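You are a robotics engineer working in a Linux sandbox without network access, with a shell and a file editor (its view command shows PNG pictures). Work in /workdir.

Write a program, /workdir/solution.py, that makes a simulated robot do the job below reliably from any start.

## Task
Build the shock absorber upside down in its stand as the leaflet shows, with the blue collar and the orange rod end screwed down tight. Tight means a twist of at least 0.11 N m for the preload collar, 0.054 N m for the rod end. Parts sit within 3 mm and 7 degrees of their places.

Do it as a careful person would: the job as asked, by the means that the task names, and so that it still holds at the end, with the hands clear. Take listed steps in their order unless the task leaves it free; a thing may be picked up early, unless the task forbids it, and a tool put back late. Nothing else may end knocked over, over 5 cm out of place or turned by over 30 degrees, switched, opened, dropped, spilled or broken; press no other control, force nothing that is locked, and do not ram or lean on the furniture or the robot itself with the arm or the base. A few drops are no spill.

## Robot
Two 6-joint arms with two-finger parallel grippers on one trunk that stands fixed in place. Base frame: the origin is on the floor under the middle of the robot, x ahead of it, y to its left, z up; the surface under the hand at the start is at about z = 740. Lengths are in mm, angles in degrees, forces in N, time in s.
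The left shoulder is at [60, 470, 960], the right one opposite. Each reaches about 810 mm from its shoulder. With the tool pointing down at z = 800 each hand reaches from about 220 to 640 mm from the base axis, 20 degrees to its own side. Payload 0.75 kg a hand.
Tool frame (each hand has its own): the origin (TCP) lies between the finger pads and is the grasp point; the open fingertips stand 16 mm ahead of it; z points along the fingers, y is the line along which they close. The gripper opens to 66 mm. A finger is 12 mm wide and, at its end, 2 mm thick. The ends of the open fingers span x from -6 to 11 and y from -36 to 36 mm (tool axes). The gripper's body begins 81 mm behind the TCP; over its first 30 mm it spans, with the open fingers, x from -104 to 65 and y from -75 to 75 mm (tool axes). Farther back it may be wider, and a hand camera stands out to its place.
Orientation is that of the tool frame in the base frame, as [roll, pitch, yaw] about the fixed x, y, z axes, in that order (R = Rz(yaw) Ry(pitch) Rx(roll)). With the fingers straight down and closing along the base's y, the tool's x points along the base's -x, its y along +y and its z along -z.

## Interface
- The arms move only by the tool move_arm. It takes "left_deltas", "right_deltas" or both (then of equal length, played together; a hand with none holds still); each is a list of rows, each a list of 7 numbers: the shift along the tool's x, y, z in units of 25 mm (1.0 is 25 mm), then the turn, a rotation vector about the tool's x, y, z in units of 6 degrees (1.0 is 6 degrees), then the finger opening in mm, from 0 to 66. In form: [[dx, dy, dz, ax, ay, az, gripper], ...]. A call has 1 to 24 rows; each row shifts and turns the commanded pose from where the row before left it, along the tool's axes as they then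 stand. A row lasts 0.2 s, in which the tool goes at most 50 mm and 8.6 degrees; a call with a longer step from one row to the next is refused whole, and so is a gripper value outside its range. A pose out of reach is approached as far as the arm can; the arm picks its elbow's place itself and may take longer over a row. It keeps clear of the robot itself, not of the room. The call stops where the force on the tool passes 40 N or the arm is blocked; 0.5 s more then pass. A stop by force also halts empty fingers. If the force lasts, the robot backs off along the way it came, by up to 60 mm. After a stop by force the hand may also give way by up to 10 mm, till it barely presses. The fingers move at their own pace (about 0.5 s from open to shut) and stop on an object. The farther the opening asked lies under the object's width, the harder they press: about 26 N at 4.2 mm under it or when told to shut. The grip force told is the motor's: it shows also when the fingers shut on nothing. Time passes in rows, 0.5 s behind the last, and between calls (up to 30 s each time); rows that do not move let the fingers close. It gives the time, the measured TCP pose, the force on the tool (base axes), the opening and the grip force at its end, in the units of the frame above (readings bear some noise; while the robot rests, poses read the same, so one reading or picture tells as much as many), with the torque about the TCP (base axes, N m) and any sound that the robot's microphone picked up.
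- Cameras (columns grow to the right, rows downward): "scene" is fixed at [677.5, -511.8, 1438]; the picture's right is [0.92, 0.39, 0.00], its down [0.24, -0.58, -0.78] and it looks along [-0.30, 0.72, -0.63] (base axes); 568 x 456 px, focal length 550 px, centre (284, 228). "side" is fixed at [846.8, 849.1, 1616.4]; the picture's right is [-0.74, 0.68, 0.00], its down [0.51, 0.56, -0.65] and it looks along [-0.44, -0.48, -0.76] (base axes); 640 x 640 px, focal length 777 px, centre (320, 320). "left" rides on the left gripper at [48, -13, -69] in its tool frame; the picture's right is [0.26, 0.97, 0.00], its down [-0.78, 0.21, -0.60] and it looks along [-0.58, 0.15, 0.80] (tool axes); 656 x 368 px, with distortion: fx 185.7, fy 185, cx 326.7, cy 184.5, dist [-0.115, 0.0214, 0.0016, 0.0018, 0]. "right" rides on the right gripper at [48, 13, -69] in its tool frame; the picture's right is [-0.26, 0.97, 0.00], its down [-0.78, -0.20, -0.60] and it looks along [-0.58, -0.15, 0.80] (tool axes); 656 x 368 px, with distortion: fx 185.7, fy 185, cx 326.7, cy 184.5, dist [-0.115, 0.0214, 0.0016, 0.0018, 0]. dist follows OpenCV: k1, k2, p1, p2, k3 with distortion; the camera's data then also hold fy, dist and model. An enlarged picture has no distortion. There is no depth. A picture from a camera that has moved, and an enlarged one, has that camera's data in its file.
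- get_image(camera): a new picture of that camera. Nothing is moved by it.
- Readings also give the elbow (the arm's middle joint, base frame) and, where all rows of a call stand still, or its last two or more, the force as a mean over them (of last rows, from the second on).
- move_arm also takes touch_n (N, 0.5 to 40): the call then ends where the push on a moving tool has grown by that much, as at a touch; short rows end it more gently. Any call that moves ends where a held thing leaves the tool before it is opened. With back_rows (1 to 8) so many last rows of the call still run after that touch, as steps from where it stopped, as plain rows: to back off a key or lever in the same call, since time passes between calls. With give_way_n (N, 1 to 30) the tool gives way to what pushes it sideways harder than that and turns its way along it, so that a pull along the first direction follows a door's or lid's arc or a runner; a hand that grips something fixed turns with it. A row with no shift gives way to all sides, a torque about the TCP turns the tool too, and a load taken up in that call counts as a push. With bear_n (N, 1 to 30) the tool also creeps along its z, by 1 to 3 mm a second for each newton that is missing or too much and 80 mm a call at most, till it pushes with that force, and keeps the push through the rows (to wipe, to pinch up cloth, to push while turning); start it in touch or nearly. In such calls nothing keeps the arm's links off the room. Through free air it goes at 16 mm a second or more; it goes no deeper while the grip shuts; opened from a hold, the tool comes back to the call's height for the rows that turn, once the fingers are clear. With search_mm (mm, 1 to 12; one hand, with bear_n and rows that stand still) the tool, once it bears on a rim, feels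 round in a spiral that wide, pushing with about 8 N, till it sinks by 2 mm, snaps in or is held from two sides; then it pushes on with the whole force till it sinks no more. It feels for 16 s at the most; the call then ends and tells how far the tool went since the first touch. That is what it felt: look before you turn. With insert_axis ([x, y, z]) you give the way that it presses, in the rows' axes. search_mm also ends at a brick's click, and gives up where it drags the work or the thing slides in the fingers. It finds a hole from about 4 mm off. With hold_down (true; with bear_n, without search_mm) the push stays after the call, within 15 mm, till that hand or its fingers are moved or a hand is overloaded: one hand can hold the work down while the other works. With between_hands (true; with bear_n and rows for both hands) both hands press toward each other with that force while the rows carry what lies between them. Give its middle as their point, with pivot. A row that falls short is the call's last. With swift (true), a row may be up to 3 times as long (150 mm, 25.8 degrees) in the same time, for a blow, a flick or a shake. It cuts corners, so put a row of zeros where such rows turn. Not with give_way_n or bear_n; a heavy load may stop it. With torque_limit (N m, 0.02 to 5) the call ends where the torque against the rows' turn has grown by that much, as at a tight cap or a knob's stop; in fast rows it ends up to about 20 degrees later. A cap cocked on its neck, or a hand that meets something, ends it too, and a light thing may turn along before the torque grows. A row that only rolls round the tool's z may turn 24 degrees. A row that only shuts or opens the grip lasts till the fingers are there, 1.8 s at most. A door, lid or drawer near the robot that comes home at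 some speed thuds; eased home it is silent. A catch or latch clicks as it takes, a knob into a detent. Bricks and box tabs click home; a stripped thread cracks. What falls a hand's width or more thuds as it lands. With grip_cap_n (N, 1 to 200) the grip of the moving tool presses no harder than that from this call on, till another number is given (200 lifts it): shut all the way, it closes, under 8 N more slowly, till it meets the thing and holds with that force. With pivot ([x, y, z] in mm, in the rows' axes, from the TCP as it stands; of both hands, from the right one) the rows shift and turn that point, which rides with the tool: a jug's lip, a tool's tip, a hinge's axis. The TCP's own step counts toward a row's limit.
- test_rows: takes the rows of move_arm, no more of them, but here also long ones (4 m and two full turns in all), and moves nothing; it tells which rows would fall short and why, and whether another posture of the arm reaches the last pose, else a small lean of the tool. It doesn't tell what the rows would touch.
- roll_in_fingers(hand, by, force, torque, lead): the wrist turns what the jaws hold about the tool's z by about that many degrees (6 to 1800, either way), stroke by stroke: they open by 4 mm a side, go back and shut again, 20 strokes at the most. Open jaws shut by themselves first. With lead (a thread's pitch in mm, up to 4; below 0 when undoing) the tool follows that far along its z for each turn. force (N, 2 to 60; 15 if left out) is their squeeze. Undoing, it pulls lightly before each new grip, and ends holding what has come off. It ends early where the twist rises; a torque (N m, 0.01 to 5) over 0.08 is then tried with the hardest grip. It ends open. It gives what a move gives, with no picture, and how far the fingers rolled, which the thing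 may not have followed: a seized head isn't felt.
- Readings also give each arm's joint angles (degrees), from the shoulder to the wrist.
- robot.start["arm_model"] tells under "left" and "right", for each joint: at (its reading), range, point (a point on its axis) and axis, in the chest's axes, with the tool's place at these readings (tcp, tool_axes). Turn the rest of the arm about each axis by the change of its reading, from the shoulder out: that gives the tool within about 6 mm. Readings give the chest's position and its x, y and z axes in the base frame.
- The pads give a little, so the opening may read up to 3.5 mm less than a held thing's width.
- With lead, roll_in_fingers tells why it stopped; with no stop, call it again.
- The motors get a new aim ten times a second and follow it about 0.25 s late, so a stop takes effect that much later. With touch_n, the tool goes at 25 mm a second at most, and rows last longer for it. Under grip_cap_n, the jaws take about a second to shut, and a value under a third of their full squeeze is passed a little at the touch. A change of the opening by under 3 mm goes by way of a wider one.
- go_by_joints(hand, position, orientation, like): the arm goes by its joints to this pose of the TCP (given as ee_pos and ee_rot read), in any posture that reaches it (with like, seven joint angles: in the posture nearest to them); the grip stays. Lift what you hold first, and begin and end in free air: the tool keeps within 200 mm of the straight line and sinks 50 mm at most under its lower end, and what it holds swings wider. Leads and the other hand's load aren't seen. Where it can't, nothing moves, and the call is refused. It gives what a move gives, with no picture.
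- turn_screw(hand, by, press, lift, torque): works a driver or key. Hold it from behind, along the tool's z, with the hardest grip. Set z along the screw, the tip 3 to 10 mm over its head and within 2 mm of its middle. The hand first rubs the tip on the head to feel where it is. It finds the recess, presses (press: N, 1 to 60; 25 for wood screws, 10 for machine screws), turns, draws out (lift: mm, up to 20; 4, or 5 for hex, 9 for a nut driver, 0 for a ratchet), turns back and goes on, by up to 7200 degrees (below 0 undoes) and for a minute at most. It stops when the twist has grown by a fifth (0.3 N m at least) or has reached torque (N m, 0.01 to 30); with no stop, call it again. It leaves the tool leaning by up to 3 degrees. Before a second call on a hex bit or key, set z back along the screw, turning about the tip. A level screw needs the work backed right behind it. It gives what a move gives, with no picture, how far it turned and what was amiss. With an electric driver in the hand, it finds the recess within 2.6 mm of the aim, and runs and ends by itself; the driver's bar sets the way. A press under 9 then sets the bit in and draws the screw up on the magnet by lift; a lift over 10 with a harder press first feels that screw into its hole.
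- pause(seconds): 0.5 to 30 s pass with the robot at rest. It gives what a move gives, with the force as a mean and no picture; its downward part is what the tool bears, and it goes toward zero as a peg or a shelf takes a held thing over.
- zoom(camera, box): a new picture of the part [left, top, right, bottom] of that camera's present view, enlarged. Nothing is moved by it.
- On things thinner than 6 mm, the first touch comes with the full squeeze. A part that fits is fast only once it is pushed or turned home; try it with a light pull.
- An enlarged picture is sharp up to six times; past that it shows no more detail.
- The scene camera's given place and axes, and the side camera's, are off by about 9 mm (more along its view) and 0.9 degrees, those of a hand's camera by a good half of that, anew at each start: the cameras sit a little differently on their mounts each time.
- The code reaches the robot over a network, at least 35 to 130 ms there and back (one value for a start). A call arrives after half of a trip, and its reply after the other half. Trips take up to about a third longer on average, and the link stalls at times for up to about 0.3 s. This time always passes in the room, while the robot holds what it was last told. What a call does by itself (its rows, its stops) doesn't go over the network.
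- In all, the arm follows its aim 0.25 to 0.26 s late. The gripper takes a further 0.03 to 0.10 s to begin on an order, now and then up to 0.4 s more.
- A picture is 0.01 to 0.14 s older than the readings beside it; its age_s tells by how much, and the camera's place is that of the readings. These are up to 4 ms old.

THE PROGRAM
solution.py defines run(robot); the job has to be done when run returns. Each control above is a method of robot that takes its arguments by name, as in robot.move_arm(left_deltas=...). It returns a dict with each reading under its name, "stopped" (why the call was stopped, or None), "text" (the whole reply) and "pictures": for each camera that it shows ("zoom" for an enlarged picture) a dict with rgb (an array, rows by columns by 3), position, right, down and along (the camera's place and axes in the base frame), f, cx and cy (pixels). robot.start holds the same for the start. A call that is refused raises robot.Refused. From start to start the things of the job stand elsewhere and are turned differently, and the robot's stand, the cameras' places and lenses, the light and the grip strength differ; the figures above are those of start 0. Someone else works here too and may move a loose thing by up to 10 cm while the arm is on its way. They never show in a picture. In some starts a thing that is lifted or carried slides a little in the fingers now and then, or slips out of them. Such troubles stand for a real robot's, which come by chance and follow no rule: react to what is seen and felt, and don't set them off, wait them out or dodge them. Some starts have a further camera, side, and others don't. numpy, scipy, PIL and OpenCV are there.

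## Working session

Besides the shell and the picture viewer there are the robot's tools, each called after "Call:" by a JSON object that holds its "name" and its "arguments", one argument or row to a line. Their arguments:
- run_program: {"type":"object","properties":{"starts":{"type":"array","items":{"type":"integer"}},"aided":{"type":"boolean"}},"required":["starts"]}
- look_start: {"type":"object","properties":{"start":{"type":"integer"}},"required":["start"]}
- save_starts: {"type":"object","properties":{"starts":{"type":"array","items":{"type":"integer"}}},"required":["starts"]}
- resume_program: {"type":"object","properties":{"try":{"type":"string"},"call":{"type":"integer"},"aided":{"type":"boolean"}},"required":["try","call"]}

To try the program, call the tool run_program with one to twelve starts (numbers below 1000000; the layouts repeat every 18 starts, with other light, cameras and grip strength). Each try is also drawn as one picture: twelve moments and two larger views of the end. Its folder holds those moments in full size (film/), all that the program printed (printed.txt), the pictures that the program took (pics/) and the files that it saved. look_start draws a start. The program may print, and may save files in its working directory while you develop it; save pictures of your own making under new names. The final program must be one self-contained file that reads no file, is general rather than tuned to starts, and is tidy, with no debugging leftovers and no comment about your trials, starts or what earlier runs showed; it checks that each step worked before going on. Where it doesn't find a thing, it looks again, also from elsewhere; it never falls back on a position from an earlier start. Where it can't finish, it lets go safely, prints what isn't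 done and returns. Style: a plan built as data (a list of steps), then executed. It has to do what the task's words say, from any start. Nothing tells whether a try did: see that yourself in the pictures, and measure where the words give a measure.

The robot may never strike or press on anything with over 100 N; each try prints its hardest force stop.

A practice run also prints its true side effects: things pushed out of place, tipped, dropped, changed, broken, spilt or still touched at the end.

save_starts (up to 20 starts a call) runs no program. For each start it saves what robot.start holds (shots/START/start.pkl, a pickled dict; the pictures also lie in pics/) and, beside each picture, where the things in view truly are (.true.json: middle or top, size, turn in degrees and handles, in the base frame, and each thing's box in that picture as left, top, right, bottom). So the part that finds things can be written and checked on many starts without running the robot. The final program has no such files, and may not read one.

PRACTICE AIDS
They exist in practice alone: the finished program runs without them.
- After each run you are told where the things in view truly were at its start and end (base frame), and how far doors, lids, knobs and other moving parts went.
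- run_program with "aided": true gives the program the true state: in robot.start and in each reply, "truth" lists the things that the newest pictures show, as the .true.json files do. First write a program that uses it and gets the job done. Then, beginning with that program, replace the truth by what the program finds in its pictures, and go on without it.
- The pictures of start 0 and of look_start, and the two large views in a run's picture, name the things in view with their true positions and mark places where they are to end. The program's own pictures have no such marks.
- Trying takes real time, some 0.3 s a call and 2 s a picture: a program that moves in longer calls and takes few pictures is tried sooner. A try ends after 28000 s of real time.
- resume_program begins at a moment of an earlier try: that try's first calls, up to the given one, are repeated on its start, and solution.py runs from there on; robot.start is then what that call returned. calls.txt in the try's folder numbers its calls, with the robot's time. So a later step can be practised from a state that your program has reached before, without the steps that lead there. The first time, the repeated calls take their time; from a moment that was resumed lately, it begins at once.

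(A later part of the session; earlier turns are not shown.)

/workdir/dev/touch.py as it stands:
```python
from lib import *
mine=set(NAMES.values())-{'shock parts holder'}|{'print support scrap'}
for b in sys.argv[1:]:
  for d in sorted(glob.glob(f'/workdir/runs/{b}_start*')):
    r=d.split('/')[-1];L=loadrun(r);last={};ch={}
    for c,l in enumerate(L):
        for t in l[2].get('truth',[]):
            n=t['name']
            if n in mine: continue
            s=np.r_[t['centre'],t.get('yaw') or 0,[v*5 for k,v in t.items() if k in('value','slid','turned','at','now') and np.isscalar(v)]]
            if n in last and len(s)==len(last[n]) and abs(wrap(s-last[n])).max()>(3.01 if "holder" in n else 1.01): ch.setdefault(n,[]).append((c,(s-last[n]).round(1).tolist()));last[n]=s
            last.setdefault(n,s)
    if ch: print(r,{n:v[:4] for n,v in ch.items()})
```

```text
truly, at the start (base frame, mm): shock stand middle [459.0, 65.0, 755.0], turned 167.0 degrees; shock body middle [491.0, -60.0, 804.0], turned -93.0 degrees; bump stop middle [413.0, 170.0, 745.0], turned -108.0 degrees; coil spring middle [371.0, -17.0, 753.0], turned -98.0 degrees; spring seat middle [342.0, -277.0, 746.0], turned 93.0 degrees; preload collar middle [326.0, 4.0, 744.0], turned 166.0 degrees; rod end middle [430.0, -110.0, 759.0], turned -109.0 degrees; shock parts holder middle [456.0, -108.0, 751.0], turned -93.0 degrees; throttle lever middle [590.0, -171.0, 796.0], slid to -0.0 (shut -22.0, open 22.0); transmitter power switch middle [578.0, -208.0, 780.0], turned to -12.0 degrees (shut -12.0, open 12.0); steering wheel middle [596.0, -255.0, 789.0], turned to -0.0 degrees (shut -35.0, open 35.0); transmitter battery middle [613.0, -205.0, 786.0], turned -86.0 degrees; radio transmitter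 middle [607.0, -214.0, 788.0], turned -86.0 degrees; lamp board jig middle [585.0, -60.0, 749.0], turned -90.0 degrees; soldering iron middle [652.0, -365.0, 788.0], turned -90.0 degrees; iron cord middle [534.0, -425.0, 748.0]
truly, at the end (base frame, mm): shock stand middle [460.0, 65.0, 755.0], turned 164.0 degrees; shock body middle [460.0, 65.0, 813.0], turned -19.0 degrees; bump stop middle [461.0, 65.0, 832.0], turned 136.0 degrees; coil spring middle [460.0, 65.0, 821.0], turned -114.0 degrees; spring seat middle [460.0, 65.0, 855.0], turned 141.0 degrees; preload collar middle [460.0, 65.0, 785.0], turned 170.0 degrees; rod end middle [460.0, 65.0, 875.0], turned 59.0 degrees; leaflet middle [421.0, 516.0, 873.0], turned -89.0 degrees; left tow shackle middle [372.0, -610.0, 827.0], turned to 0.0 degrees (shut 0.0, open 100.0); temperature dial middle [462.0, -552.0, 816.0], turned to 0.0 degrees (shut 0.0, open 240.0); soldering station switch middle [444.0, -504.0, 762.0], turned to -12.0 degrees (shut -12.0, open 12.0); sandpaper sheet middle [383.0, -546.0, 741.0], its own corners [[406.0, -494.0, 740.0], [327.0, -536.0, 740.0], [360.0, -598.0, 740.0], [439.0, -556.0, 740.0]], 100% lying open; soldering station middle [567.0, -550.0, 794.0], turned -90.0 degrees; iron cord middle [534.0, -425.0, 748.0]; left front truck wheel middle [304.0, -706.0, 793.0], turned to 0.0 degrees (shut 0.0, open 360.0); steering wheel middle [596.0, -255.0, 789.0], turned to -0.0 degrees (shut -35.0, open 35.0)
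truly, parts that move: throttle lever slides from -22 (shut) to 22 (open) mm: -0 at the start, -0 to -0 on the way, -0 at the end; transmitter power switch turns from -12 (shut) to 12 (open) degrees: -12 at the start, -12 to -12 on the way, -12 at the end; steering wheel turns from -35 (shut) to 35 (open) degrees: -0 at the start, -0 to -0 on the way, -0 at the end; temperature dial turns from 0 (shut) to 240 (open) degrees: 0 at the start, 0 to 0 on the way, 0 at the end; left tow shackle turns from 0 (shut) to 100 (open) degrees: 0 at the start, 0 to 0 on the way, 0 at the end; right tow shackle turns from 0 (shut) to 100 (open) degrees: 0 at the start, 0 to 0 on the way, 0 at the end; soldering station switch turns from -12 (shut) to 12 (open) degrees: -12 at the start, -12 to -12 on the way, -12 at the end; left steering knuckle turns from -14 (shut) to 14 (open) degrees: 0 at the start, 0 to 0 on the way, 0 at the end
The shock absorber is built.

start 128: the program ran to its end; ended at 1257 s after 743 calls; force stops 0; side effects: none; picture: runs/030_start128/film.png
truly, at the start (base frame, mm): shock stand middle [482.0, 187.0, 755.0], turned -66.0 degrees; shock body middle [512.0, 31.0, 804.0], turned -94.0 degrees; bump stop middle [449.0, -140.0, 745.0], turned 140.0 degrees; coil spring middle [370.0, 1.0, 772.0], turned -21.0 degrees; spring seat middle [519.0, -194.0, 746.0], turned 39.0 degrees; preload collar middle [534.0, -58.0, 750.0], turned -67.0 degrees; rod end middle [384.0, -66.0, 753.0], turned 83.0 degrees; shock parts holder middle [476.0, -16.0, 751.0], turned -94.0 degrees; spare hood middle [661.0, 150.0, 744.0], turned -77.0 degrees; lamp board jig middle [635.0, -10.0, 749.0], turned -90.0 degrees; leaflet middle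 [442.0, 505.0, 873.0], turned -90.0 degrees
truly, at the end (base frame, mm): shock stand middle [481.0, 188.0, 755.0], turned -70.0 degrees; shock body middle [481.0, 188.0, 813.0], turned -73.0 degrees; bump stop middle [480.0, 188.0, 832.0], turned 51.0 degrees; coil spring middle [481.0, 188.0, 821.0], turned -57.0 degrees; spring seat middle [481.0, 188.0, 855.0], turned 54.0 degrees; preload collar middle [481.0, 188.0, 785.0], turned -101.0 degrees; rod end middle [481.0, 188.0, 875.0], turned 167.0 degrees; leaflet middle [442.0, 505.0, 873.0], turned -90.0 degrees; left tow shackle middle [422.0, -560.0, 827.0], turned to 0.0 degrees (shut 0.0, open 100.0); right tow shackle middle [478.0, -560.0, 827.0], turned to 0.0 degrees (shut 0.0, open 100.0); temperature dial middle [512.0, -502.0, 816.0], turned to 0.0 degrees (shut 0.0, open 240.0); soldering station switch middle [494.0, -454.0, 762.0], turned to -12.0 degrees (shut -12.0, open 12.0); sandpaper sheet middle [433.0, -496.0, 741.0], its own corners [[456.0, -444.0, 740.0], [377.0, -486.0, 740.0], [410.0, -548.0, 740.0], [489.0, -506.0, 740.0]], 100% lying open; tie rod middle [438.0, -623.0, 806.0], slid to 0.0 (shut -8.0, open 8.0); left front truck wheel middle [354.0, -656.0, 793.0], turned to 0.0 degrees (shut 0.0, open 360.0); left steering knuckle middle [380.0, -653.0, 795.0], turned to 0.0 degrees (shut -14.0, open 14.0)
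truly, parts that move: left tow shackle turns from 0 (shut) to 100 (open) degrees: 0 at the start, 0 to 0 on the way, 0 at the end; temperature dial turns from 0 (shut) to 240 (open) degrees: 0 at the start, 0 to 0 on the way, 0 at the end; right tow shackle turns from 0 (shut) to 100 (open) degrees: 0 at the start, 0 to 0 on the way, 0 at the end; soldering station switch turns from -12 (shut) to 12 (open) degrees: -12 at the start, -12 to -12 on the way, -12 at the end; tie rod slides from -8 (shut) to 8 (open) mm: 0 at the start, 0 to 0 on the way, 0 at the end; left front truck wheel turns from 0 (shut) to 360 (open) degrees: 0 at the start, 0 to 0 on the way, 0 at the end; left steering knuckle turns from -14 (shut) to 14 (open) degrees: 0 at the start, 0 to 0 on the way, 0 at the end; steering wheel turns from -35 (shut) to 35 (open) degrees: -0 at the start, -0 to -0 on the way, -0 at the end
The shock absorber is built.

start 129: the program ran to its end; ended at 1379 s after 825 calls; force stops 0; side effects: none; picture: runs/030_start129/film.png
truly, at the start (base frame, mm): shock stand middle [375.0, 116.0, 755.0], turned 62.0 degrees; shock body middle [389.0, -75.0, 804.0], turned -80.0 degrees; bump stop middle [462.0, -5.0, 745.0], turned 61.0 degrees; coil spring middle [388.0, 14.0, 772.0], turned 71.0 degrees; spring seat middle [469.0, -85.0, 746.0], turned 104.0 degrees; preload collar middle [312.0, -206.0, 748.0], turned 169.0 degrees; rod end middle [252.0, 12.0, 753.0], turned 57.0 degrees; shock parts holder middle [366.0, -130.0, 751.0], turned -80.0 degrees; leaflet middle [360.0, 445.0, 873.0], turned -89.0 degrees; throttle lever middle [540.0, -221.0, 796.0], slid to -0.0 (shut -22.0, open 22.0); lamp board jig middle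 [535.0, -110.0, 749.0], turned -90.0 degrees; spare tailgate middle [543.0, 214.0, 745.0], turned -101.0 degrees; transmitter power switch middle [528.0, -258.0, 780.0], turned to -12.0 degrees (shut -12.0, open 12.0); transmitter battery middle [563.0, -255.0, 786.0], turned -86.0 degrees; roof hatch middle [543.0, 363.0, 744.0], turned -73.0 degrees; radio transmitter middle [557.0, -264.0, 788.0], turned -86.0 degrees
truly, at the end (base frame, mm): shock stand middle [375.0, 116.0, 755.0], turned 60.0 degrees; shock body middle [375.0, 116.0, 813.0], turned -124.0 degrees; bump stop middle [375.0, 116.0, 832.0], turned -112.0 degrees; coil spring middle [375.0, 116.0, 821.0], turned 55.0 degrees; spring seat middle [375.0, 116.0, 855.0], turned 138.0 degrees; preload collar middle [375.0, 116.0, 785.0], turned 131.0 degrees; rod end middle [375.0, 116.0, 875.0], turned 88.0 degrees; leaflet middle [360.0, 445.0, 873.0], turned -89.0 degrees; temperature dial middle [412.0, -602.0, 816.0], turned to 0.0 degrees (shut 0.0, open 240.0); left tow shackle middle [322.0, -660.0, 827.0], turned to 0.0 degrees (shut 0.0, open 100.0); right tow shackle middle [378.0, -660.0, 827.0], turned to 0.0 degrees (shut 0.0, open 100.0); soldering station middle [517.0, -599.0, 794.0], turned -90.0 degrees; steering wheel middle [546.0, -305.0, 789.0], turned to -0.0 degrees (shut -35.0, open 35.0); iron cord middle [484.0, -475.0, 748.0]; transmitter power switch middle [528.0, -258.0, 780.0], turned to -12.0 degrees (shut -12.0, open 12.0); sandpaper sheet middle [333.0, -596.0, 741.0], its own corners [[356.0, -544.0, 740.0], [277.0, -586.0, 740.0], [310.0, -648.0, 740.0], [389.0, -606.0, 740.0]], 100% lying open
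truly, parts that move: throttle lever slides from -22 (shut) to 22 (open) mm: -0 at the start, -0 to -0 on the way, -0 at the end; transmitter power switch turns from -12 (shut) to 12 (open) degrees: -12 at the start, -12 to -12 on the way, -12 at the end; steering wheel turns from -35 (shut) to 35 (open) degrees: -0 at the start, -0 to -0 on the way, -0 at the end; temperature dial turns from 0 (shut) to 240 (open) degrees: 0 at the start, 0 to 0 on the way, 0 at the end; left tow shackle turns from 0 (shut) to 100 (open) degrees: 0 at the start, 0 to 0 on the way, 0 at the end; right tow shackle turns from 0 (shut) to 100 (open) degrees: 0 at the start, 0 to 0 on the way, 0 at the end
put the shock body into the stand: the left arm was stopped: stopped in row 17 (left hand): the held thing left the tool; the commanded pose is now the measured one
The shock absorber is built.

start 130: the program ran to its end; ended at 1041 s after 701 calls; force stops 0; side effects: none; picture: runs/030_start130/film.png
truly, at the start (base frame, mm): shock stand middle [447.0, 132.0, 755.0], turned 74.0 degrees; shock body middle [487.0, -41.0, 804.0], turned -93.0 degrees; bump stop middle [454.0, -255.0, 745.0], turned 82.0 degrees; coil spring middle [326.0, -37.0, 772.0], turned 96.0 degrees; spring seat middle [340.0, 133.0, 746.0], turned 23.0 degrees; preload collar middle [529.0, 40.0, 744.0], turned 99.0 degrees; rod end middle [294.0, -116.0, 753.0], turned 100.0 degrees; shock parts holder middle [452.0, -89.0, 751.0], turned -93.0 degrees; leaflet middle [423.0, 438.0, 873.0], turned -90.0 degrees; throttle lever middle [590.0, -171.0, 796.0], slid to -0.0 (shut -22.0, open 22.0); transmitter power switch middle [578.0, -208.0, 780.0], turned to -12.0 degrees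 (shut -12.0, open 12.0); spare tailgate middle [593.0, 264.0, 745.0], turned -101.0 degrees; spare hood middle [611.0, 100.0, 744.0], turned -77.0 degrees; lamp board jig middle [585.0, -60.0, 749.0], turned -90.0 degrees
truly, at the end (base frame, mm): shock stand middle [452.0, 96.0, 755.0], turned 67.0 degrees; shock body middle [452.0, 96.0, 813.0], turned -116.0 degrees; bump stop middle [451.0, 96.0, 832.0], turned -134.0 degrees; coil spring middle [452.0, 96.0, 821.0], turned 100.0 degrees; spring seat middle [452.0, 96.0, 855.0], turned 21.0 degrees; preload collar middle [452.0, 96.0, 785.0], turned 139.0 degrees; rod end middle [452.0, 96.0, 875.0], turned -159.0 degrees; leaflet middle [423.0, 438.0, 873.0], turned -90.0 degrees; left tow shackle middle [372.0, -610.0, 827.0], turned to 0.0 degrees (shut 0.0, open 100.0); temperature dial middle [462.0, -552.0, 816.0], turned to 0.0 degrees (shut 0.0, open 240.0); soldering station switch middle [444.0, -504.0, 762.0], turned to -12.0 degrees (shut -12.0, open 12.0); sandpaper sheet middle [383.0, -546.0, 741.0], its own corners [[406.0, -494.0, 740.0], [327.0, -536.0, 740.0], [360.0, -598.0, 740.0], [439.0, -556.0, 740.0]], 100% lying open; soldering station middle [567.0, -550.0, 794.0], turned -90.0 degrees; iron cord middle [534.0, -425.0, 748.0]; left front truck wheel middle [304.0, -706.0, 793.0], turned to 0.0 degrees (shut 0.0, open 360.0)
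truly, parts that move: throttle lever slides from -22 (shut) to 22 (open) mm: -0 at the start, -0 to -0 on the way, -0 at the end; transmitter power switch turns from -12 (shut) to 12 (open) degrees: -12 at the start, -12 to -12 on the way, -12 at the end; steering wheel turns from -35 (shut) to 35 (open) degrees: -0 at the start, -0 to -0 on the way, -0 at the end; temperature dial turns from 0 (shut) to 240 (open) degrees: 0 at the start, 0 to 0 on the way, 0 at the end; soldering station switch turns from -12 (shut) to 12 (open) degrees: -12 at the start, -12 to -12 on the way, -12 at the end; left front truck wheel turns from 0 (shut) to 360 (open) degrees: 0 at the start, 0 to 0 on the way, 0 at the end; left tow shackle turns from 0 (shut) to 100 (open) degrees: 0 at the start, 0 to 0 on the way, 0 at the end
The shock absorber is built.

start 131: the program ran to its end; ended at 1237 s after 770 calls; force stops 0; side effects: none; picture: runs/030_start131/film.png
truly, at the start (base frame, mm): shock stand middle [487.0, 139.0, 755.0], turned -93.0 degrees; shock body middle [539.0, -13.0, 804.0], turned -92.0 degrees; bump stop middle [394.0, 109.0, 745.0], turned 109.0 degrees; coil spring middle [366.0, 7.0, 772.0], turned 95.0 degrees; spring seat middle [443.0, 19.0, 749.0], turned -59.0 degrees; preload collar middle [500.0, -139.0, 750.0], turned -133.0 degrees; rod end middle [350.0, 46.0, 753.0], turned 44.0 degrees; leaflet middle [447.0, 486.0, 873.0], turned -87.0 degrees; shock parts holder middle [505.0, -62.0, 751.0], turned -92.0 degrees; throttle lever middle [640.0, -121.0, 796.0], slid to -0.0 (shut -22.0, open 22.0); spare tailgate middle [643.0, 314.0, 745.0], turned -101.0 degrees; transmitter power switch middle [628.0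, -158.0, 780.0], turned to -12.0 degrees (shut -12.0, open 12.0); lamp board jig middle [635.0, -10.0, 749.0], turned -90.0 degrees; roof hatch middle [643.0, 463.0, 744.0], turned -73.0 degrees; steering wheel middle [646.0, -205.0, 789.0], turned to -0.0 degrees (shut -35.0, open 35.0); transmitter battery middle [663.0, -155.0, 786.0], turned -86.0 degrees
truly, at the end (base frame, mm): shock stand middle [488.0, 139.0, 755.0], turned -98.0 degrees; shock body middle [488.0, 139.0, 813.0], turned -101.0 degrees; bump stop middle [488.0, 138.0, 832.0], turned 131.0 degrees; coil spring middle [488.0, 138.0, 821.0], turned 138.0 degrees; spring seat middle [488.0, 138.0, 855.0], turned 174.0 degrees; preload collar middle [488.0, 139.0, 785.0], turned -158.0 degrees; rod end middle [488.0, 139.0, 875.0], turned -146.0 degrees; leaflet middle [447.0, 486.0, 873.0], turned -87.0 degrees; sandpaper sheet middle [433.0, -496.0, 741.0], its own corners [[456.0, -444.0, 740.0], [377.0, -486.0, 740.0], [410.0, -548.0, 740.0], [489.0, -506.0, 740.0]], 100% lying open; left front truck wheel middle [354.0, -656.0, 793.0], turned to 0.0 degrees (shut 0.0, open 360.0); soldering station middle [617.0, -500.0, 794.0], turned -90.0 degrees
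truly, parts that move: throttle lever slides from -22 (shut) to 22 (open) mm: -0 at the start, -0 to -0 on the way, -0 at the end; transmitter power switch turns from -12 (shut) to 12 (open) degrees: -12 at the start, -12 to -12 on the way, -12 at the end; steering wheel turns from -35 (shut) to 35 (open) degrees: -0 at the start, -0 to -0 on the way, -0 at the end; left tow shackle turns from 0 (shut) to 100 (open) degrees: 0 at the start, 0 to 0 on the way, 0 at the end; left front truck wheel turns from 0 (shut) to 360 (open) degrees: 0 at the start, 0 to 0 on the way, 0 at the end; temperature dial turns from 0 (shut) to 240 (open) degrees: 0 at the start, 0 to 0 on the way, 0 at the end; soldering station switch turns from -12 (shut) to 12 (open) degrees: -12 at the start, -12 to -12 on the way, -12 at the end
put the shock body into the stand: the shock body has slipped from the fingers
The shock absorber is built.

start 132: the program ran to its end; ended at 928 s after 663 calls; force stops 0; side effects: none; picture: runs/030_start132/film.png
truly, at the start (base frame, mm): shock stand middle [393.0, 208.0, 755.0], turned -80.0 degrees; shock body middle [451.0, 72.0, 804.0], turned -97.0 degrees; bump stop middle [375.0, 115.0, 751.0], turned -138.0 degrees; coil spring middle [506.0, 15.0, 772.0], turned -143.0 degrees; spring seat middle [478.0, 239.0, 746.0], turned -177.0 degrees; preload collar middle [308.0, 38.0, 744.0], turned 108.0 degrees; rod end middle [511.0, -25.0, 753.0], turned 23.0 degrees; truck body shell middle [400.0, -733.0, 892.0], turned -90.0 degrees; model truck middle [400.0, -709.0, 834.0], turned -90.0 degrees; battery pack middle [378.0, -740.0, 834.0], turned -90.0 degrees; right tow shackle middle [428.0, -460.0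, 827.0], turned to 0.0 degrees (shut 0.0, open 100.0); left front truck wheel middle [304.0, -556.0, 793.0], turned to 0.0 degrees (shut 0.0, open 360.0); leaflet middle [404.0, 542.0, 873.0], turned -95.0 degrees; temperature dial middle [462.0, -402.0, 816.0], turned to 0.0 degrees (shut 0.0, open 240.0); spare tailgate middle [593.0, 414.0, 745.0], turned -101.0 degrees; spare hood middle [611.0, 251.0, 744.0], turned -77.0 degrees
truly, at the end (base frame, mm): shock stand middle [393.0, 208.0, 755.0], turned -89.0 degrees; shock body middle [393.0, 208.0, 813.0], turned -92.0 degrees; bump stop middle [393.0, 208.0, 832.0], turned -148.0 degrees; coil spring middle [393.0, 209.0, 821.0], turned -115.0 degrees; spring seat middle [393.0, 209.0, 855.0], turned 161.0 degrees; preload collar middle [393.0, 208.0, 785.0], turned 75.0 degrees; rod end middle [393.0, 208.0, 875.0], turned -180.0 degrees; right tow shackle middle [428.0, -460.0, 827.0], turned to 0.0 degrees (shut 0.0, open 100.0); temperature dial middle [462.0, -402.0, 816.0], turned to 0.0 degrees (shut 0.0, open 240.0); leaflet middle [404.0, 542.0, 873.0], turned -95.0 degrees; left front truck wheel middle [304.0, -556.0, 793.0], turned to 0.0 degrees (shut 0.0, open 360.0); soldering station switch middle [444.0, -354.0, 762.0], turned to -12.0 degrees (shut -12.0, open 12.0); sandpaper sheet middle [383.0, -396.0, 741.0], its own corners [[406.0, -344.0, 740.0], [327.0, -386.0, 740.0], [360.0, -448.0, 740.0], [439.0, -406.0, 740.0]], 100% lying open; soldering station middle [567.0, -399.0, 794.0], turned -90.0 degrees; model truck middle [400.0, -709.0, 834.0], turned -90.0 degrees; iron cord middle [534.0, -275.0, 748.0]
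truly, parts that move: right tow shackle turns from 0 (shut) to 100 (open) degrees: 0 at the start, 0 to 0 on the way, 0 at the end; left front truck wheel turns from 0 (shut) to 360 (open) degrees: 0 at the start, 0 to 0 on the way, 0 at the end; temperature dial turns from 0 (shut) to 240 (open) degrees: 0 at the start, 0 to 0 on the way, 0 at the end; soldering station switch turns from -12 (shut) to 12 (open) degrees: -12 at the start, -12 to -12 on the way, -12 at the end; throttle lever slides from -22 (shut) to 22 (open) mm: -0 at the start, -0 to -0 on the way, -0 at the end; transmitter power switch turns from -12 (shut) to 12 (open) degrees: -12 at the start, -12 to -12 on the way, -12 at the end; steering wheel turns from -35 (shut) to 35 (open) degrees: -0 at the start, -0 to -0 on the way, -0 at the end; left tow shackle turns from 0 (shut) to 100 (open) degrees: 0 at the start, 0 to 0 on the way, 0 at the end
The shock absorber is built.

start 133: the program ran to its end; ended at 947 s after 636 calls; force stops 0; side effects: none; picture: runs/030_start133/film.png
truly, at the start (base frame, mm): shock stand middle [467.0, 225.0, 755.0], turned 9.0 degrees; shock body middle [462.0, 42.0, 804.0], turned -90.0 degrees; bump stop middle [502.0, -26.0, 745.0], turned 53.0 degrees; coil spring middle [324.0, 85.0, 772.0], turned 108.0 degrees; spring seat middle [380.0, -72.0, 752.0], turned 132.0 degrees; preload collar middle [438.0, 129.0, 744.0], turned 80.0 degrees; rod end middle [329.0, -8.0, 753.0], turned -117.0 degrees; shock parts holder middle [430.0, -8.0, 751.0], turned -90.0 degrees; throttle lever middle [590.0, -71.0, 796.0], slid to -0.0 (shut -22.0, open 22.0); transmitter power switch middle [578.0, -108.0, 780.0], turned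 to -12.0 degrees (shut -12.0, open 12.0); steering wheel middle [596.0, -155.0, 789.0], turned to -0.0 degrees (shut -35.0, open 35.0); transmitter battery middle [613.0, -105.0, 786.0], turned -86.0 degrees; spare tailgate middle [593.0, 364.0, 745.0], turned -101.0 degrees; radio transmitter middle [607.0, -114.0, 788.0], turned -86.0 degrees; spare hood middle [611.0, 201.0, 744.0], turned -77.0 degrees; leaflet middle [414.0, 582.0, 873.0], turned -93.0 degrees
truly, at the end (base frame, mm): shock stand middle [466.0, 226.0, 755.0], turned 1.0 degrees; shock body middle [466.0, 226.0, 813.0], turned -2.0 degrees; bump stop middle [465.0, 226.0, 832.0], turned -172.0 degrees; coil spring middle [465.0, 227.0, 821.0], turned 135.0 degrees; spring seat middle [466.0, 226.0, 855.0], turned 111.0 degrees; preload collar middle [466.0, 226.0, 785.0], turned 43.0 degrees; rod end middle [466.0, 226.0, 875.0], turned 13.0 degrees; left tow shackle middle [372.0, -510.0, 827.0], turned to 0.0 degrees (shut 0.0, open 100.0); right tow shackle middle [428.0, -510.0, 827.0], turned to 0.0 degrees (shut 0.0, open 100.0); temperature dial middle [462.0, -452.0, 816.0], turned to 0.0 degrees (shut 0.0, open 240.0); tie rod middle [388.0, -573.0, 806.0], slid to 0.0 (shut -8.0, open 8.0); leaflet middle [414.0, 582.0, 873.0], turned -93.0 degrees; left steering knuckle middle [330.0, -603.0, 795.0], turned to 0.0 degrees (shut -14.0, open 14.0); sandpaper sheet middle [383.0, -446.0, 741.0], its own corners [[406.0, -394.0, 740.0], [327.0, -436.0, 740.0], [360.0, -498.0, 740.0], [439.0, -456.0, 740.0]], 100% lying open; left front truck wheel middle [304.0, -606.0, 793.0], turned to 0.0 degrees (shut 0.0, open 360.0); soldering station middle [567.0, -449.0, 794.0], turned -90.0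 degrees
truly, parts that move: throttle lever slides from -22 (shut) to 22 (open) mm: -0 at the start, -0 to -0 on the way, -0 at the end; transmitter power switch turns from -12 (shut) to 12 (open) degrees: -12 at the start, -12 to -12 on the way, -12 at the end; steering wheel turns from -35 (shut) to 35 (open) degrees: -0 at the start, -0 to -0 on the way, -0 at the end; temperature dial turns from 0 (shut) to 240 (open) degrees: 0 at the start, 0 to 0 on the way, 0 at the end; left tow shackle turns from 0 (shut) to 100 (open) degrees: 0 at the start, 0 to 0 on the way, 0 at the end; right tow shackle turns from 0 (shut) to 100 (open) degrees: 0 at the start, 0 to 0 on the way, 0 at the end; soldering station switch turns from -12 (shut) to 12 (open) degrees: -12 at the start, -12 to -12 on the way, -12 at the end; tie rod slides from -8 (shut) to 8 (open) mm: 0 at the start, 0 to 0 on the way, 0 at the end
The shock absorber is built.

start 134: the program ran to its end; ended at 1186 s after 736 calls; force stops 0; side effects: none; picture: runs/030_start134/film.png
truly, at the start (base frame, mm): shock stand middle [436.0, 225.0, 755.0], turned -62.0 degrees; shock body middle [471.0, -16.0, 804.0], turned -90.0 degrees; bump stop middle [452.0, 33.0, 746.0], turned -2.0 degrees; coil spring middle [502.0, 88.0, 772.0], turned 104.0 degrees; spring seat middle [323.0, -188.0, 746.0], turned -121.0 degrees; preload collar middle [468.0, -276.0, 744.0], turned -143.0 degrees; rod end middle [360.0, -82.0, 753.0], turned -108.0 degrees; shock parts holder middle [439.0, -66.0, 751.0], turned -90.0 degrees; spare tailgate middle [593.0, 314.0, 745.0], turned -101.0 degrees; spare hood middle [611.0, 151.0, 744.0], turned -77.0 degrees; leaflet middle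 [408.0, 565.0, 873.0], turned -93.0 degrees; throttle lever middle [590.0, -121.0, 796.0], slid to -0.0 (shut -22.0, open 22.0); roof hatch middle [593.0, 463.0, 744.0], turned -73.0 degrees; transmitter power switch middle [578.0, -158.0, 780.0], turned to -12.0 degrees (shut -12.0, open 12.0); lamp board jig middle [585.0, -10.0, 749.0], turned -90.0 degrees; sponge middle [720.0, 240.0, 756.0]
truly, at the end (base frame, mm): shock stand middle [436.0, 226.0, 755.0], turned -66.0 degrees; shock body middle [436.0, 226.0, 813.0], turned -70.0 degrees; bump stop middle [436.0, 226.0, 832.0], turned -2.0 degrees; coil spring middle [436.0, 226.0, 821.0], turned 121.0 degrees; spring seat middle [436.0, 226.0, 855.0], turned -109.0 degrees; preload collar middle [436.0, 226.0, 785.0], turned 175.0 degrees; rod end middle [436.0, 226.0, 875.0], turned 6.0 degrees; left tow shackle middle [372.0, -560.0, 827.0], turned to 0.0 degrees (shut 0.0, open 100.0); right tow shackle middle [428.0, -560.0, 827.0], turned to 0.0 degrees (shut 0.0, open 100.0); temperature dial middle [462.0, -502.0, 816.0], turned to 0.0 degrees (shut 0.0, open 240.0); leaflet middle [408.0, 565.0, 873.0], turned -93.0 degrees; sandpaper sheet middle [383.0, -496.0, 741.0], its own corners [[406.0, -444.0, 740.0], [327.0, -486.0, 740.0], [360.0, -548.0, 740.0], [439.0, -506.0, 740.0]], 100% lying open; tie rod middle [388.0, -623.0, 806.0], slid to 0.0 (shut -8.0, open 8.0); soldering station middle [567.0, -499.0, 794.0], turned -90.0 degrees; left steering knuckle middle [330.0, -653.0, 795.0], turned to 0.0 degrees (shut -14.0, open 14.0); left front truck wheel middle [304.0, -656.0, 793.0], turned to 0.0 degrees (shut 0.0, open 360.0)
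truly, parts that move: throttle lever slides from -22 (shut) to 22 (open) mm: -0 at the start, -0 to -0 on the way, -0 at the end; transmitter power switch turns from -12 (shut) to 12 (open) degrees: -12 at the start, -12 to -12 on the way, -12 at the end; steering wheel turns from -35 (shut) to 35 (open) degrees: -0 at the start, -0 to -0 on the way, -0 at the end; temperature dial turns from 0 (shut) to 240 (open) degrees: 0 at the start, 0 to 0 on the way, 0 at the end; left tow shackle turns from 0 (shut) to 100 (open) degrees: 0 at the start, 0 to 0 on the way, 0 at the end; right tow shackle turns from 0 (shut) to 100 (open) degrees: 0 at the start, 0 to 0 on the way, 0 at the end; tie rod slides from -8 (shut) to 8 (open) mm: 0 at the start, 0 to 0 on the way, 0 at the end; left steering knuckle turns from -14 (shut) to 14 (open) degrees: 0 at the start, 0 to 0 on the way, 0 at the end
The shock absorber is built.

start 137: the program ran to its end; ended at 1326 s after 765 calls; force stops 0; side effects: none; picture: runs/030_start137/film.png
truly, at the start (base frame, mm): shock stand middle [363.0, 130.0, 755.0], turned -123.0 degrees; shock body middle [483.0, -77.0, 804.0], turned -94.0 degrees; bump stop middle [453.0, 190.0, 745.0], turned -49.0 degrees; coil spring middle [491.0, 0.0, 752.0], turned 175.0 degrees; spring seat middle [315.0, -82.0, 746.0], turned 4.0 degrees; preload collar middle [501.0, -205.0, 750.0], turned 99.0 degrees; rod end middle [444.0, -109.0, 759.0], turned 90.0 degrees; shock parts holder middle [448.0, -125.0, 751.0], turned -94.0 degrees; leaflet middle [407.0, 448.0, 873.0], turned -96.0 degrees; throttle lever middle [590.0, -171.0, 796.0], slid to -0.0 (shut -22.0, open 22.0); transmitter power switch middle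 [578.0, -208.0, 780.0], turned to -12.0 degrees (shut -12.0, open 12.0); transmitter battery middle [613.0, -205.0, 786.0], turned -86.0 degrees; steering wheel middle [596.0, -255.0, 789.0], turned to -0.0 degrees (shut -35.0, open 35.0); lamp board jig middle [585.0, -60.0, 749.0], turned -90.0 degrees; spare tailgate middle [593.0, 264.0, 745.0], turned -101.0 degrees; radio transmitter middle [607.0, -214.0, 788.0], turned -86.0 degrees
truly, at the end (base frame, mm): shock stand middle [365.0, 129.0, 755.0], turned -127.0 degrees; shock body middle [365.0, 129.0, 813.0], turned -130.0 degrees; bump stop middle [366.0, 129.0, 832.0], turned -42.0 degrees; coil spring middle [366.0, 129.0, 821.0], turned -40.0 degrees; spring seat middle [365.0, 129.0, 855.0], turned 66.0 degrees; preload collar middle [365.0, 129.0, 785.0], turned -138.0 degrees; rod end middle [365.0, 129.0, 875.0], turned 172.0 degrees; leaflet middle [407.0, 448.0, 873.0], turned -96.0 degrees; left tow shackle middle [372.0, -610.0, 827.0], turned to 0.0 degrees (shut 0.0, open 100.0); temperature dial middle [462.0, -552.0, 816.0], turned to 0.0 degrees (shut 0.0, open 240.0); right tow shackle middle [428.0, -610.0, 827.0], turned to 0.0 degrees (shut 0.0, open 100.0); soldering station switch middle [444.0, -504.0, 762.0], turned to -12.0 degrees (shut -12.0, open 12.0); sandpaper sheet middle [383.0, -546.0, 741.0], its own corners [[406.0, -494.0, 740.0], [327.0, -536.0, 740.0], [360.0, -598.0, 740.0], [439.0, -556.0, 740.0]], 100% lying open; soldering station middle [567.0, -550.0, 794.0], turned -90.0 degrees; iron cord middle [534.0, -425.0, 748.0]; left steering knuckle middle [330.0, -703.0, 795.0], turned to 0.0 degrees (shut -14.0, open 14.0)
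truly, parts that move: throttle lever slides from -22 (shut) to 22 (open) mm: -0 at the start, -0 to -0 on the way, -0 at the end; transmitter power switch turns from -12 (shut) to 12 (open) degrees: -12 at the start, -12 to -12 on the way, -12 at the end; steering wheel turns from -35 (shut) to 35 (open) degrees: -0 at the start, -0 to -0 on the way, -0 at the end; temperature dial turns from 0 (shut) to 240 (open) degrees: 0 at the start, 0 to 0 on the way, 0 at the end; soldering station switch turns from -12 (shut) to 12 (open) degrees: -12 at the start, -12 to -12 on the way, -12 at the end; left tow shackle turns from 0 (shut) to 100 (open) degrees: 0 at the start, 0 to 0 on the way, 0 at the end; right tow shackle turns from 0 (shut) to 100 (open) degrees: 0 at the start, 0 to 0 on the way, 0 at the end; left steering knuckle turns from -14 (shut) to 14 (open) degrees: 0 at the start, 0 to 0 on the way, 0 at the end
put the preload collar on: the preload collar is not where it was
The shock absorber is built.
```

```bash
cd /workdir/dev; export OMP_NUM_THREADS=1 OPENBLAS_NUM_THREADS=1; python sum.py 030; python touch.py 030
```

```text
== 124 L16 real 2038 grip 34 cpu=160 [' [-1.2  0.1  0.2  3.9 -0.2  0.8] [-0.7  0.1 -0.4  2.8 -0.8 -5.6]']
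    preload collar short by 0.0 stand 165.0 gap 30.0 -140:0.03/-1 -134:0.15/14 -131:0.20/13 -128:0.26/14 -126:0.25/14
    rod end short by 0.0 102:0.03/10 110:0.06/10 118:0.07/10 126:0.11/7 128:0.15/5 131:0.12/8 134:0.16/11 137:0.22/8 139:0.35/7
== 125 L17 real 1852 grip 34 cpu=144 [' [-0.  -0.2  0.2 -1.5 -4.1  0.8] [-0.8 -0.4  0.8 -0.8 -1.2 -3.6]']
    preload collar short by 0.0 -125:-0.02/-0 -118:0.17/12 -115:0.19/10 -112:0.19/19 -109:0.20/20 -107:0.27/18 -104:0.26/18 -101:0.28/18 -99:0.37/15
    rod end short by 0.0 -29.0 z 875.0 stand -172.0 gap 6.7 -18:-0.00/1 -12:0.31/4
== 126 L0 real 1926 grip 34 cpu=151 [' [-1.   0.   0.3  2.  -1.1  1.9] [-0.2  0.8 -0.6 -0.1  1.  -1.2]']
    preload collar short by 0.0 158.0 gap 30.1 -150:-0.05/-2 -144:0.18/7 -139:0.03/14 -132:0.15/14 -125:0.30/10 -123:0.40/12
    rod end short by -1.0 119:0.10/7 122:0.02/10 129:0.09/9 132:0.15/8 135:0.13/6 139:0.11/7 141:0.16/8 144:0.26/6 146:0.38/4
== 127 L1 real 2121 grip 24 cpu=171 [' [-0.9 -0.1  0.7  4.   2.4  3.5] [-0.4  0.  -0.   2.   1.9  0.4]']
    preload collar short by 0.0 -45:0.11/16 -37:0.21/15 -34:0.19/15 -31:0.19/16 -29:0.24/13 -26:0.19/13 -22:0.24/17 -20:0.35/16 -17:0.40/14
    rod end short by 1.0 33:0.00/10 41:0.00/6 48:0.01/5 56:0.05/6 64:0.10/5 67:0.07/2 75:0.12/6 77:0.20/6 80:0.29/5
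    MOVED spring seat 410 [342.0, -277.0, 746.0] -> 411 [331.0, -350.0, 746.0] 0
== 128 L2 real 2120 grip 26 cpu=180 [' [-0.4  0.2 -0.1  2.4  2.4 -3. ] [ 0.7  0.6 -1.  -1.6  1.7 -1.6]']
    preload collar short by 0.0 -19:0.01/17 -11:-0.02/12 -3:0.06/16 4:0.12/18 12:0.18/18 15:0.20/18 18:0.19/19 21:0.20/18 23:0.39/18
    rod end short by -1.0 45:0.08/10 52:0.13/8 55:0.12/8 58:0.12/8 62:0.13/8 64:0.09/11 67:0.11/11 70:0.22/7 72:0.24/9
    MOVED bump stop 329 [335.0, 37.0, 745.0] -> 330 [332.0, -30.0, 746.0] 2
== 129 L3 real 2250 grip 34 cpu=228 [' [ 1.7 -0.8  1.4 -4.2 -0.5  0.2] [ 0.6  0.3 -0.4 -1.3  0.1 -2.7]']
    110    !! stopped in row 17 (left hand): the held thing left the tool; the commanded pose is now the measured one
    110 TROUBLE put the shock body into the stand: the left arm was stopped: stopped in row 17 (left hand): the held
    preload collar short by 0.0 -35:0.11/15 -33:0.12/15 -30:0.19/16 -27:0.15/15 -24:0.19/15 -21:0.24/16 -18:0.20/14 -16:0.25/14 -13:0.34/14
    rod end short by 0.0 9:0.01/6 17:0.00/4 25:0.06/10 32:0.12/8 36:0.10/9 38:0.16/10 41:0.10/8 44:0.20/11 46:0.29/8
    MOVED shock body 109 [384.0, 36.0, 897.0] -> 110 [360.0, -26.0, 750.0] 93
    MOVED preload collar 236 [312.0, -206.0, 748.0] -> 237 [317.0, -289.0, 744.0] 0
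== 130 L4 real 1846 grip 34 cpu=134 [' [-0.4 -0.2  0.6  2.2  0.4  2.4] [-0.7  0.1 -0.4  2.8  0.2  1.7]']
    preload collar short by 0.0 z 785.0 stand 70.0 gap 30.3 -108:0.09/0 -104:0.32/14 -101:0.38/11
    rod end short by -1.0 80:0.02/3 88:0.08/11 91:0.04/11 98:0.04/11 106:0.13/7 109:0.12/7 112:0.10/7 115:0.10/6 117:0.26/10
== 131 L5 real 2139 grip 34 cpu=180 [' [-0.4  0.1 -0.   3.2  1.  -1.8] [ 0.8  0.8 -1.2 -0.7 -0.2  2.5]']
    101 TROUBLE put the shock body into the stand: the shock body has slipped from the fingers
    preload collar short by -1.0 18:0.12/17 26:0.11/17 34:0.19/14 36:0.22/14 39:0.22/15 42:0.22/15 45:0.28/13 48:0.33/14 50:0.40/15
    rod end short by 0.0 59:0.02/4 66:0.03/8 75:-0.01/9 82:0.02/7 90:0.08/6 98:0.07/5 106:0.11/11 109:0.12/4 111:0.30/6
    MOVED shock body 100 [522.0, 82.0, 876.0] -> 101 [590.0, 67.0, 751.0] 93
    MOVED shock body 101 [590.0, 67.0, 751.0] -> 102 [603.0, 69.0, 750.0] 93
== 132 L6 real 1793 grip 34 cpu=138 [' [-1.4  0.4 -0.   2.2 -2.2 -0.8] [ 0.1 -0.1  0.7 -1.5  0.1  2.9]']
    preload collar short by 0.0 -29:0.17/17 -26:0.24/17 -23:0.24/16 -21:0.21/15 -18:0.25/16 -14:0.20/17 -12:0.26/14 -9:0.35/14 -7:0.38/14
    rod end short by 0.0 117:0.08/8 125:0.10/7 128:0.10/8 131:0.14/7 134:0.13/10 137:0.13/9 140:0.12/9 142:0.16/8 145:0.30/9
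    MOVED preload collar 134 [308.0, 38.0, 744.0] -> 135 [303.0, 134.0, 745.0] 1
== 133 L7 real 1749 grip 32 cpu=130 [' [-0.  -0.  -0.   0.9 -0.7 -2.6] [-0.3  0.4 -0.5  1.4 -0.9 -3. ]']
    preload collar short by 0.0 -51:0.17/14 -48:0.13/13 -45:0.20/15 -42:0.14/15 -39:0.18/14 -36:0.20/14 -33:0.20/14 -31:0.32/12 -29:0.33/16
    rod end short by -1.0 95:0.00/6 103:-0.02/6 110:0.02/5 118:0.08/6 121:0.05/7 129:0.08/5 132:0.13/6 134:0.24/4 137:0.32/11
== 134 L8 real 2092 grip 24 cpu=164 [' [-1.2  0.   0.4  4.8 -0.6 -2.2] [-0.6  0.4 -0.7  2.1 -0.4  0.5]']
    preload collar short by 0.0 13:-0.00/16 20:0.05/16 28:0.16/18 31:0.09/16 39:0.18/14 42:0.25/15 45:0.22/15 47:0.29/13 49:0.44/17
    rod end short by 1.0 114:0.03/7 122:0.03/5 130:0.08/9 133:0.09/9 136:0.11/8 139:0.12/8 142:0.08/7 144:0.23/6 147:0.28/7
== 137 L11 real 2185 grip 26 cpu=185 [' [ 0.3 -0.   0.1 -0.4 -1.5 -0.2] [ 2.4  1.2 -1.4 -6.8 -0.9  1.3]']
    185 TROUBLE put the preload collar on: the preload collar is not where it was
    preload collar short by 0.0 -19:-0.00/14 -11:0.05/15 -3:0.12/14 5:0.18/15 8:0.18/16 11:0.23/15 13:0.27/14 16:0.29/14 19:0.28/12
    rod end short by -1.0 92:-0.02/4 100:0.02/8 108:0.02/8 116:0.00/6 123:0.06/7 131:0.13/8 134:0.13/3 137:0.08/9 144:0.28/10
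    MOVED preload collar 182 [313.0, 4.0, 744.0] -> 183 [360.0, 31.0, 744.0] 0
```

```bash
cd /workdir; cat dev/build.py; wc -l src/*.py
```

```text
import glob,sys
s=''.join(open(f).read() for f in sorted(glob.glob('/workdir/src/*.py')))
if len(sys.argv)<2 or sys.argv[1]!='final': s+=open('/workdir/dev/tail.py').read()+f"STOP_AFTER={sys.argv[1] if len(sys.argv)>1 else ''!r}\n"
compile(s,'s','exec');open('/workdir/solution.py','w').write(s);print(len(s.split('\n')),'lines')
  112 src/00_head.py
  223 src/10_shapes.py
  284 src/20_vision.py
   56 src/30_kin.py
  276 src/40_arm.py
  336 src/50_bench.py
  591 src/60_job.py
 1878 total
```

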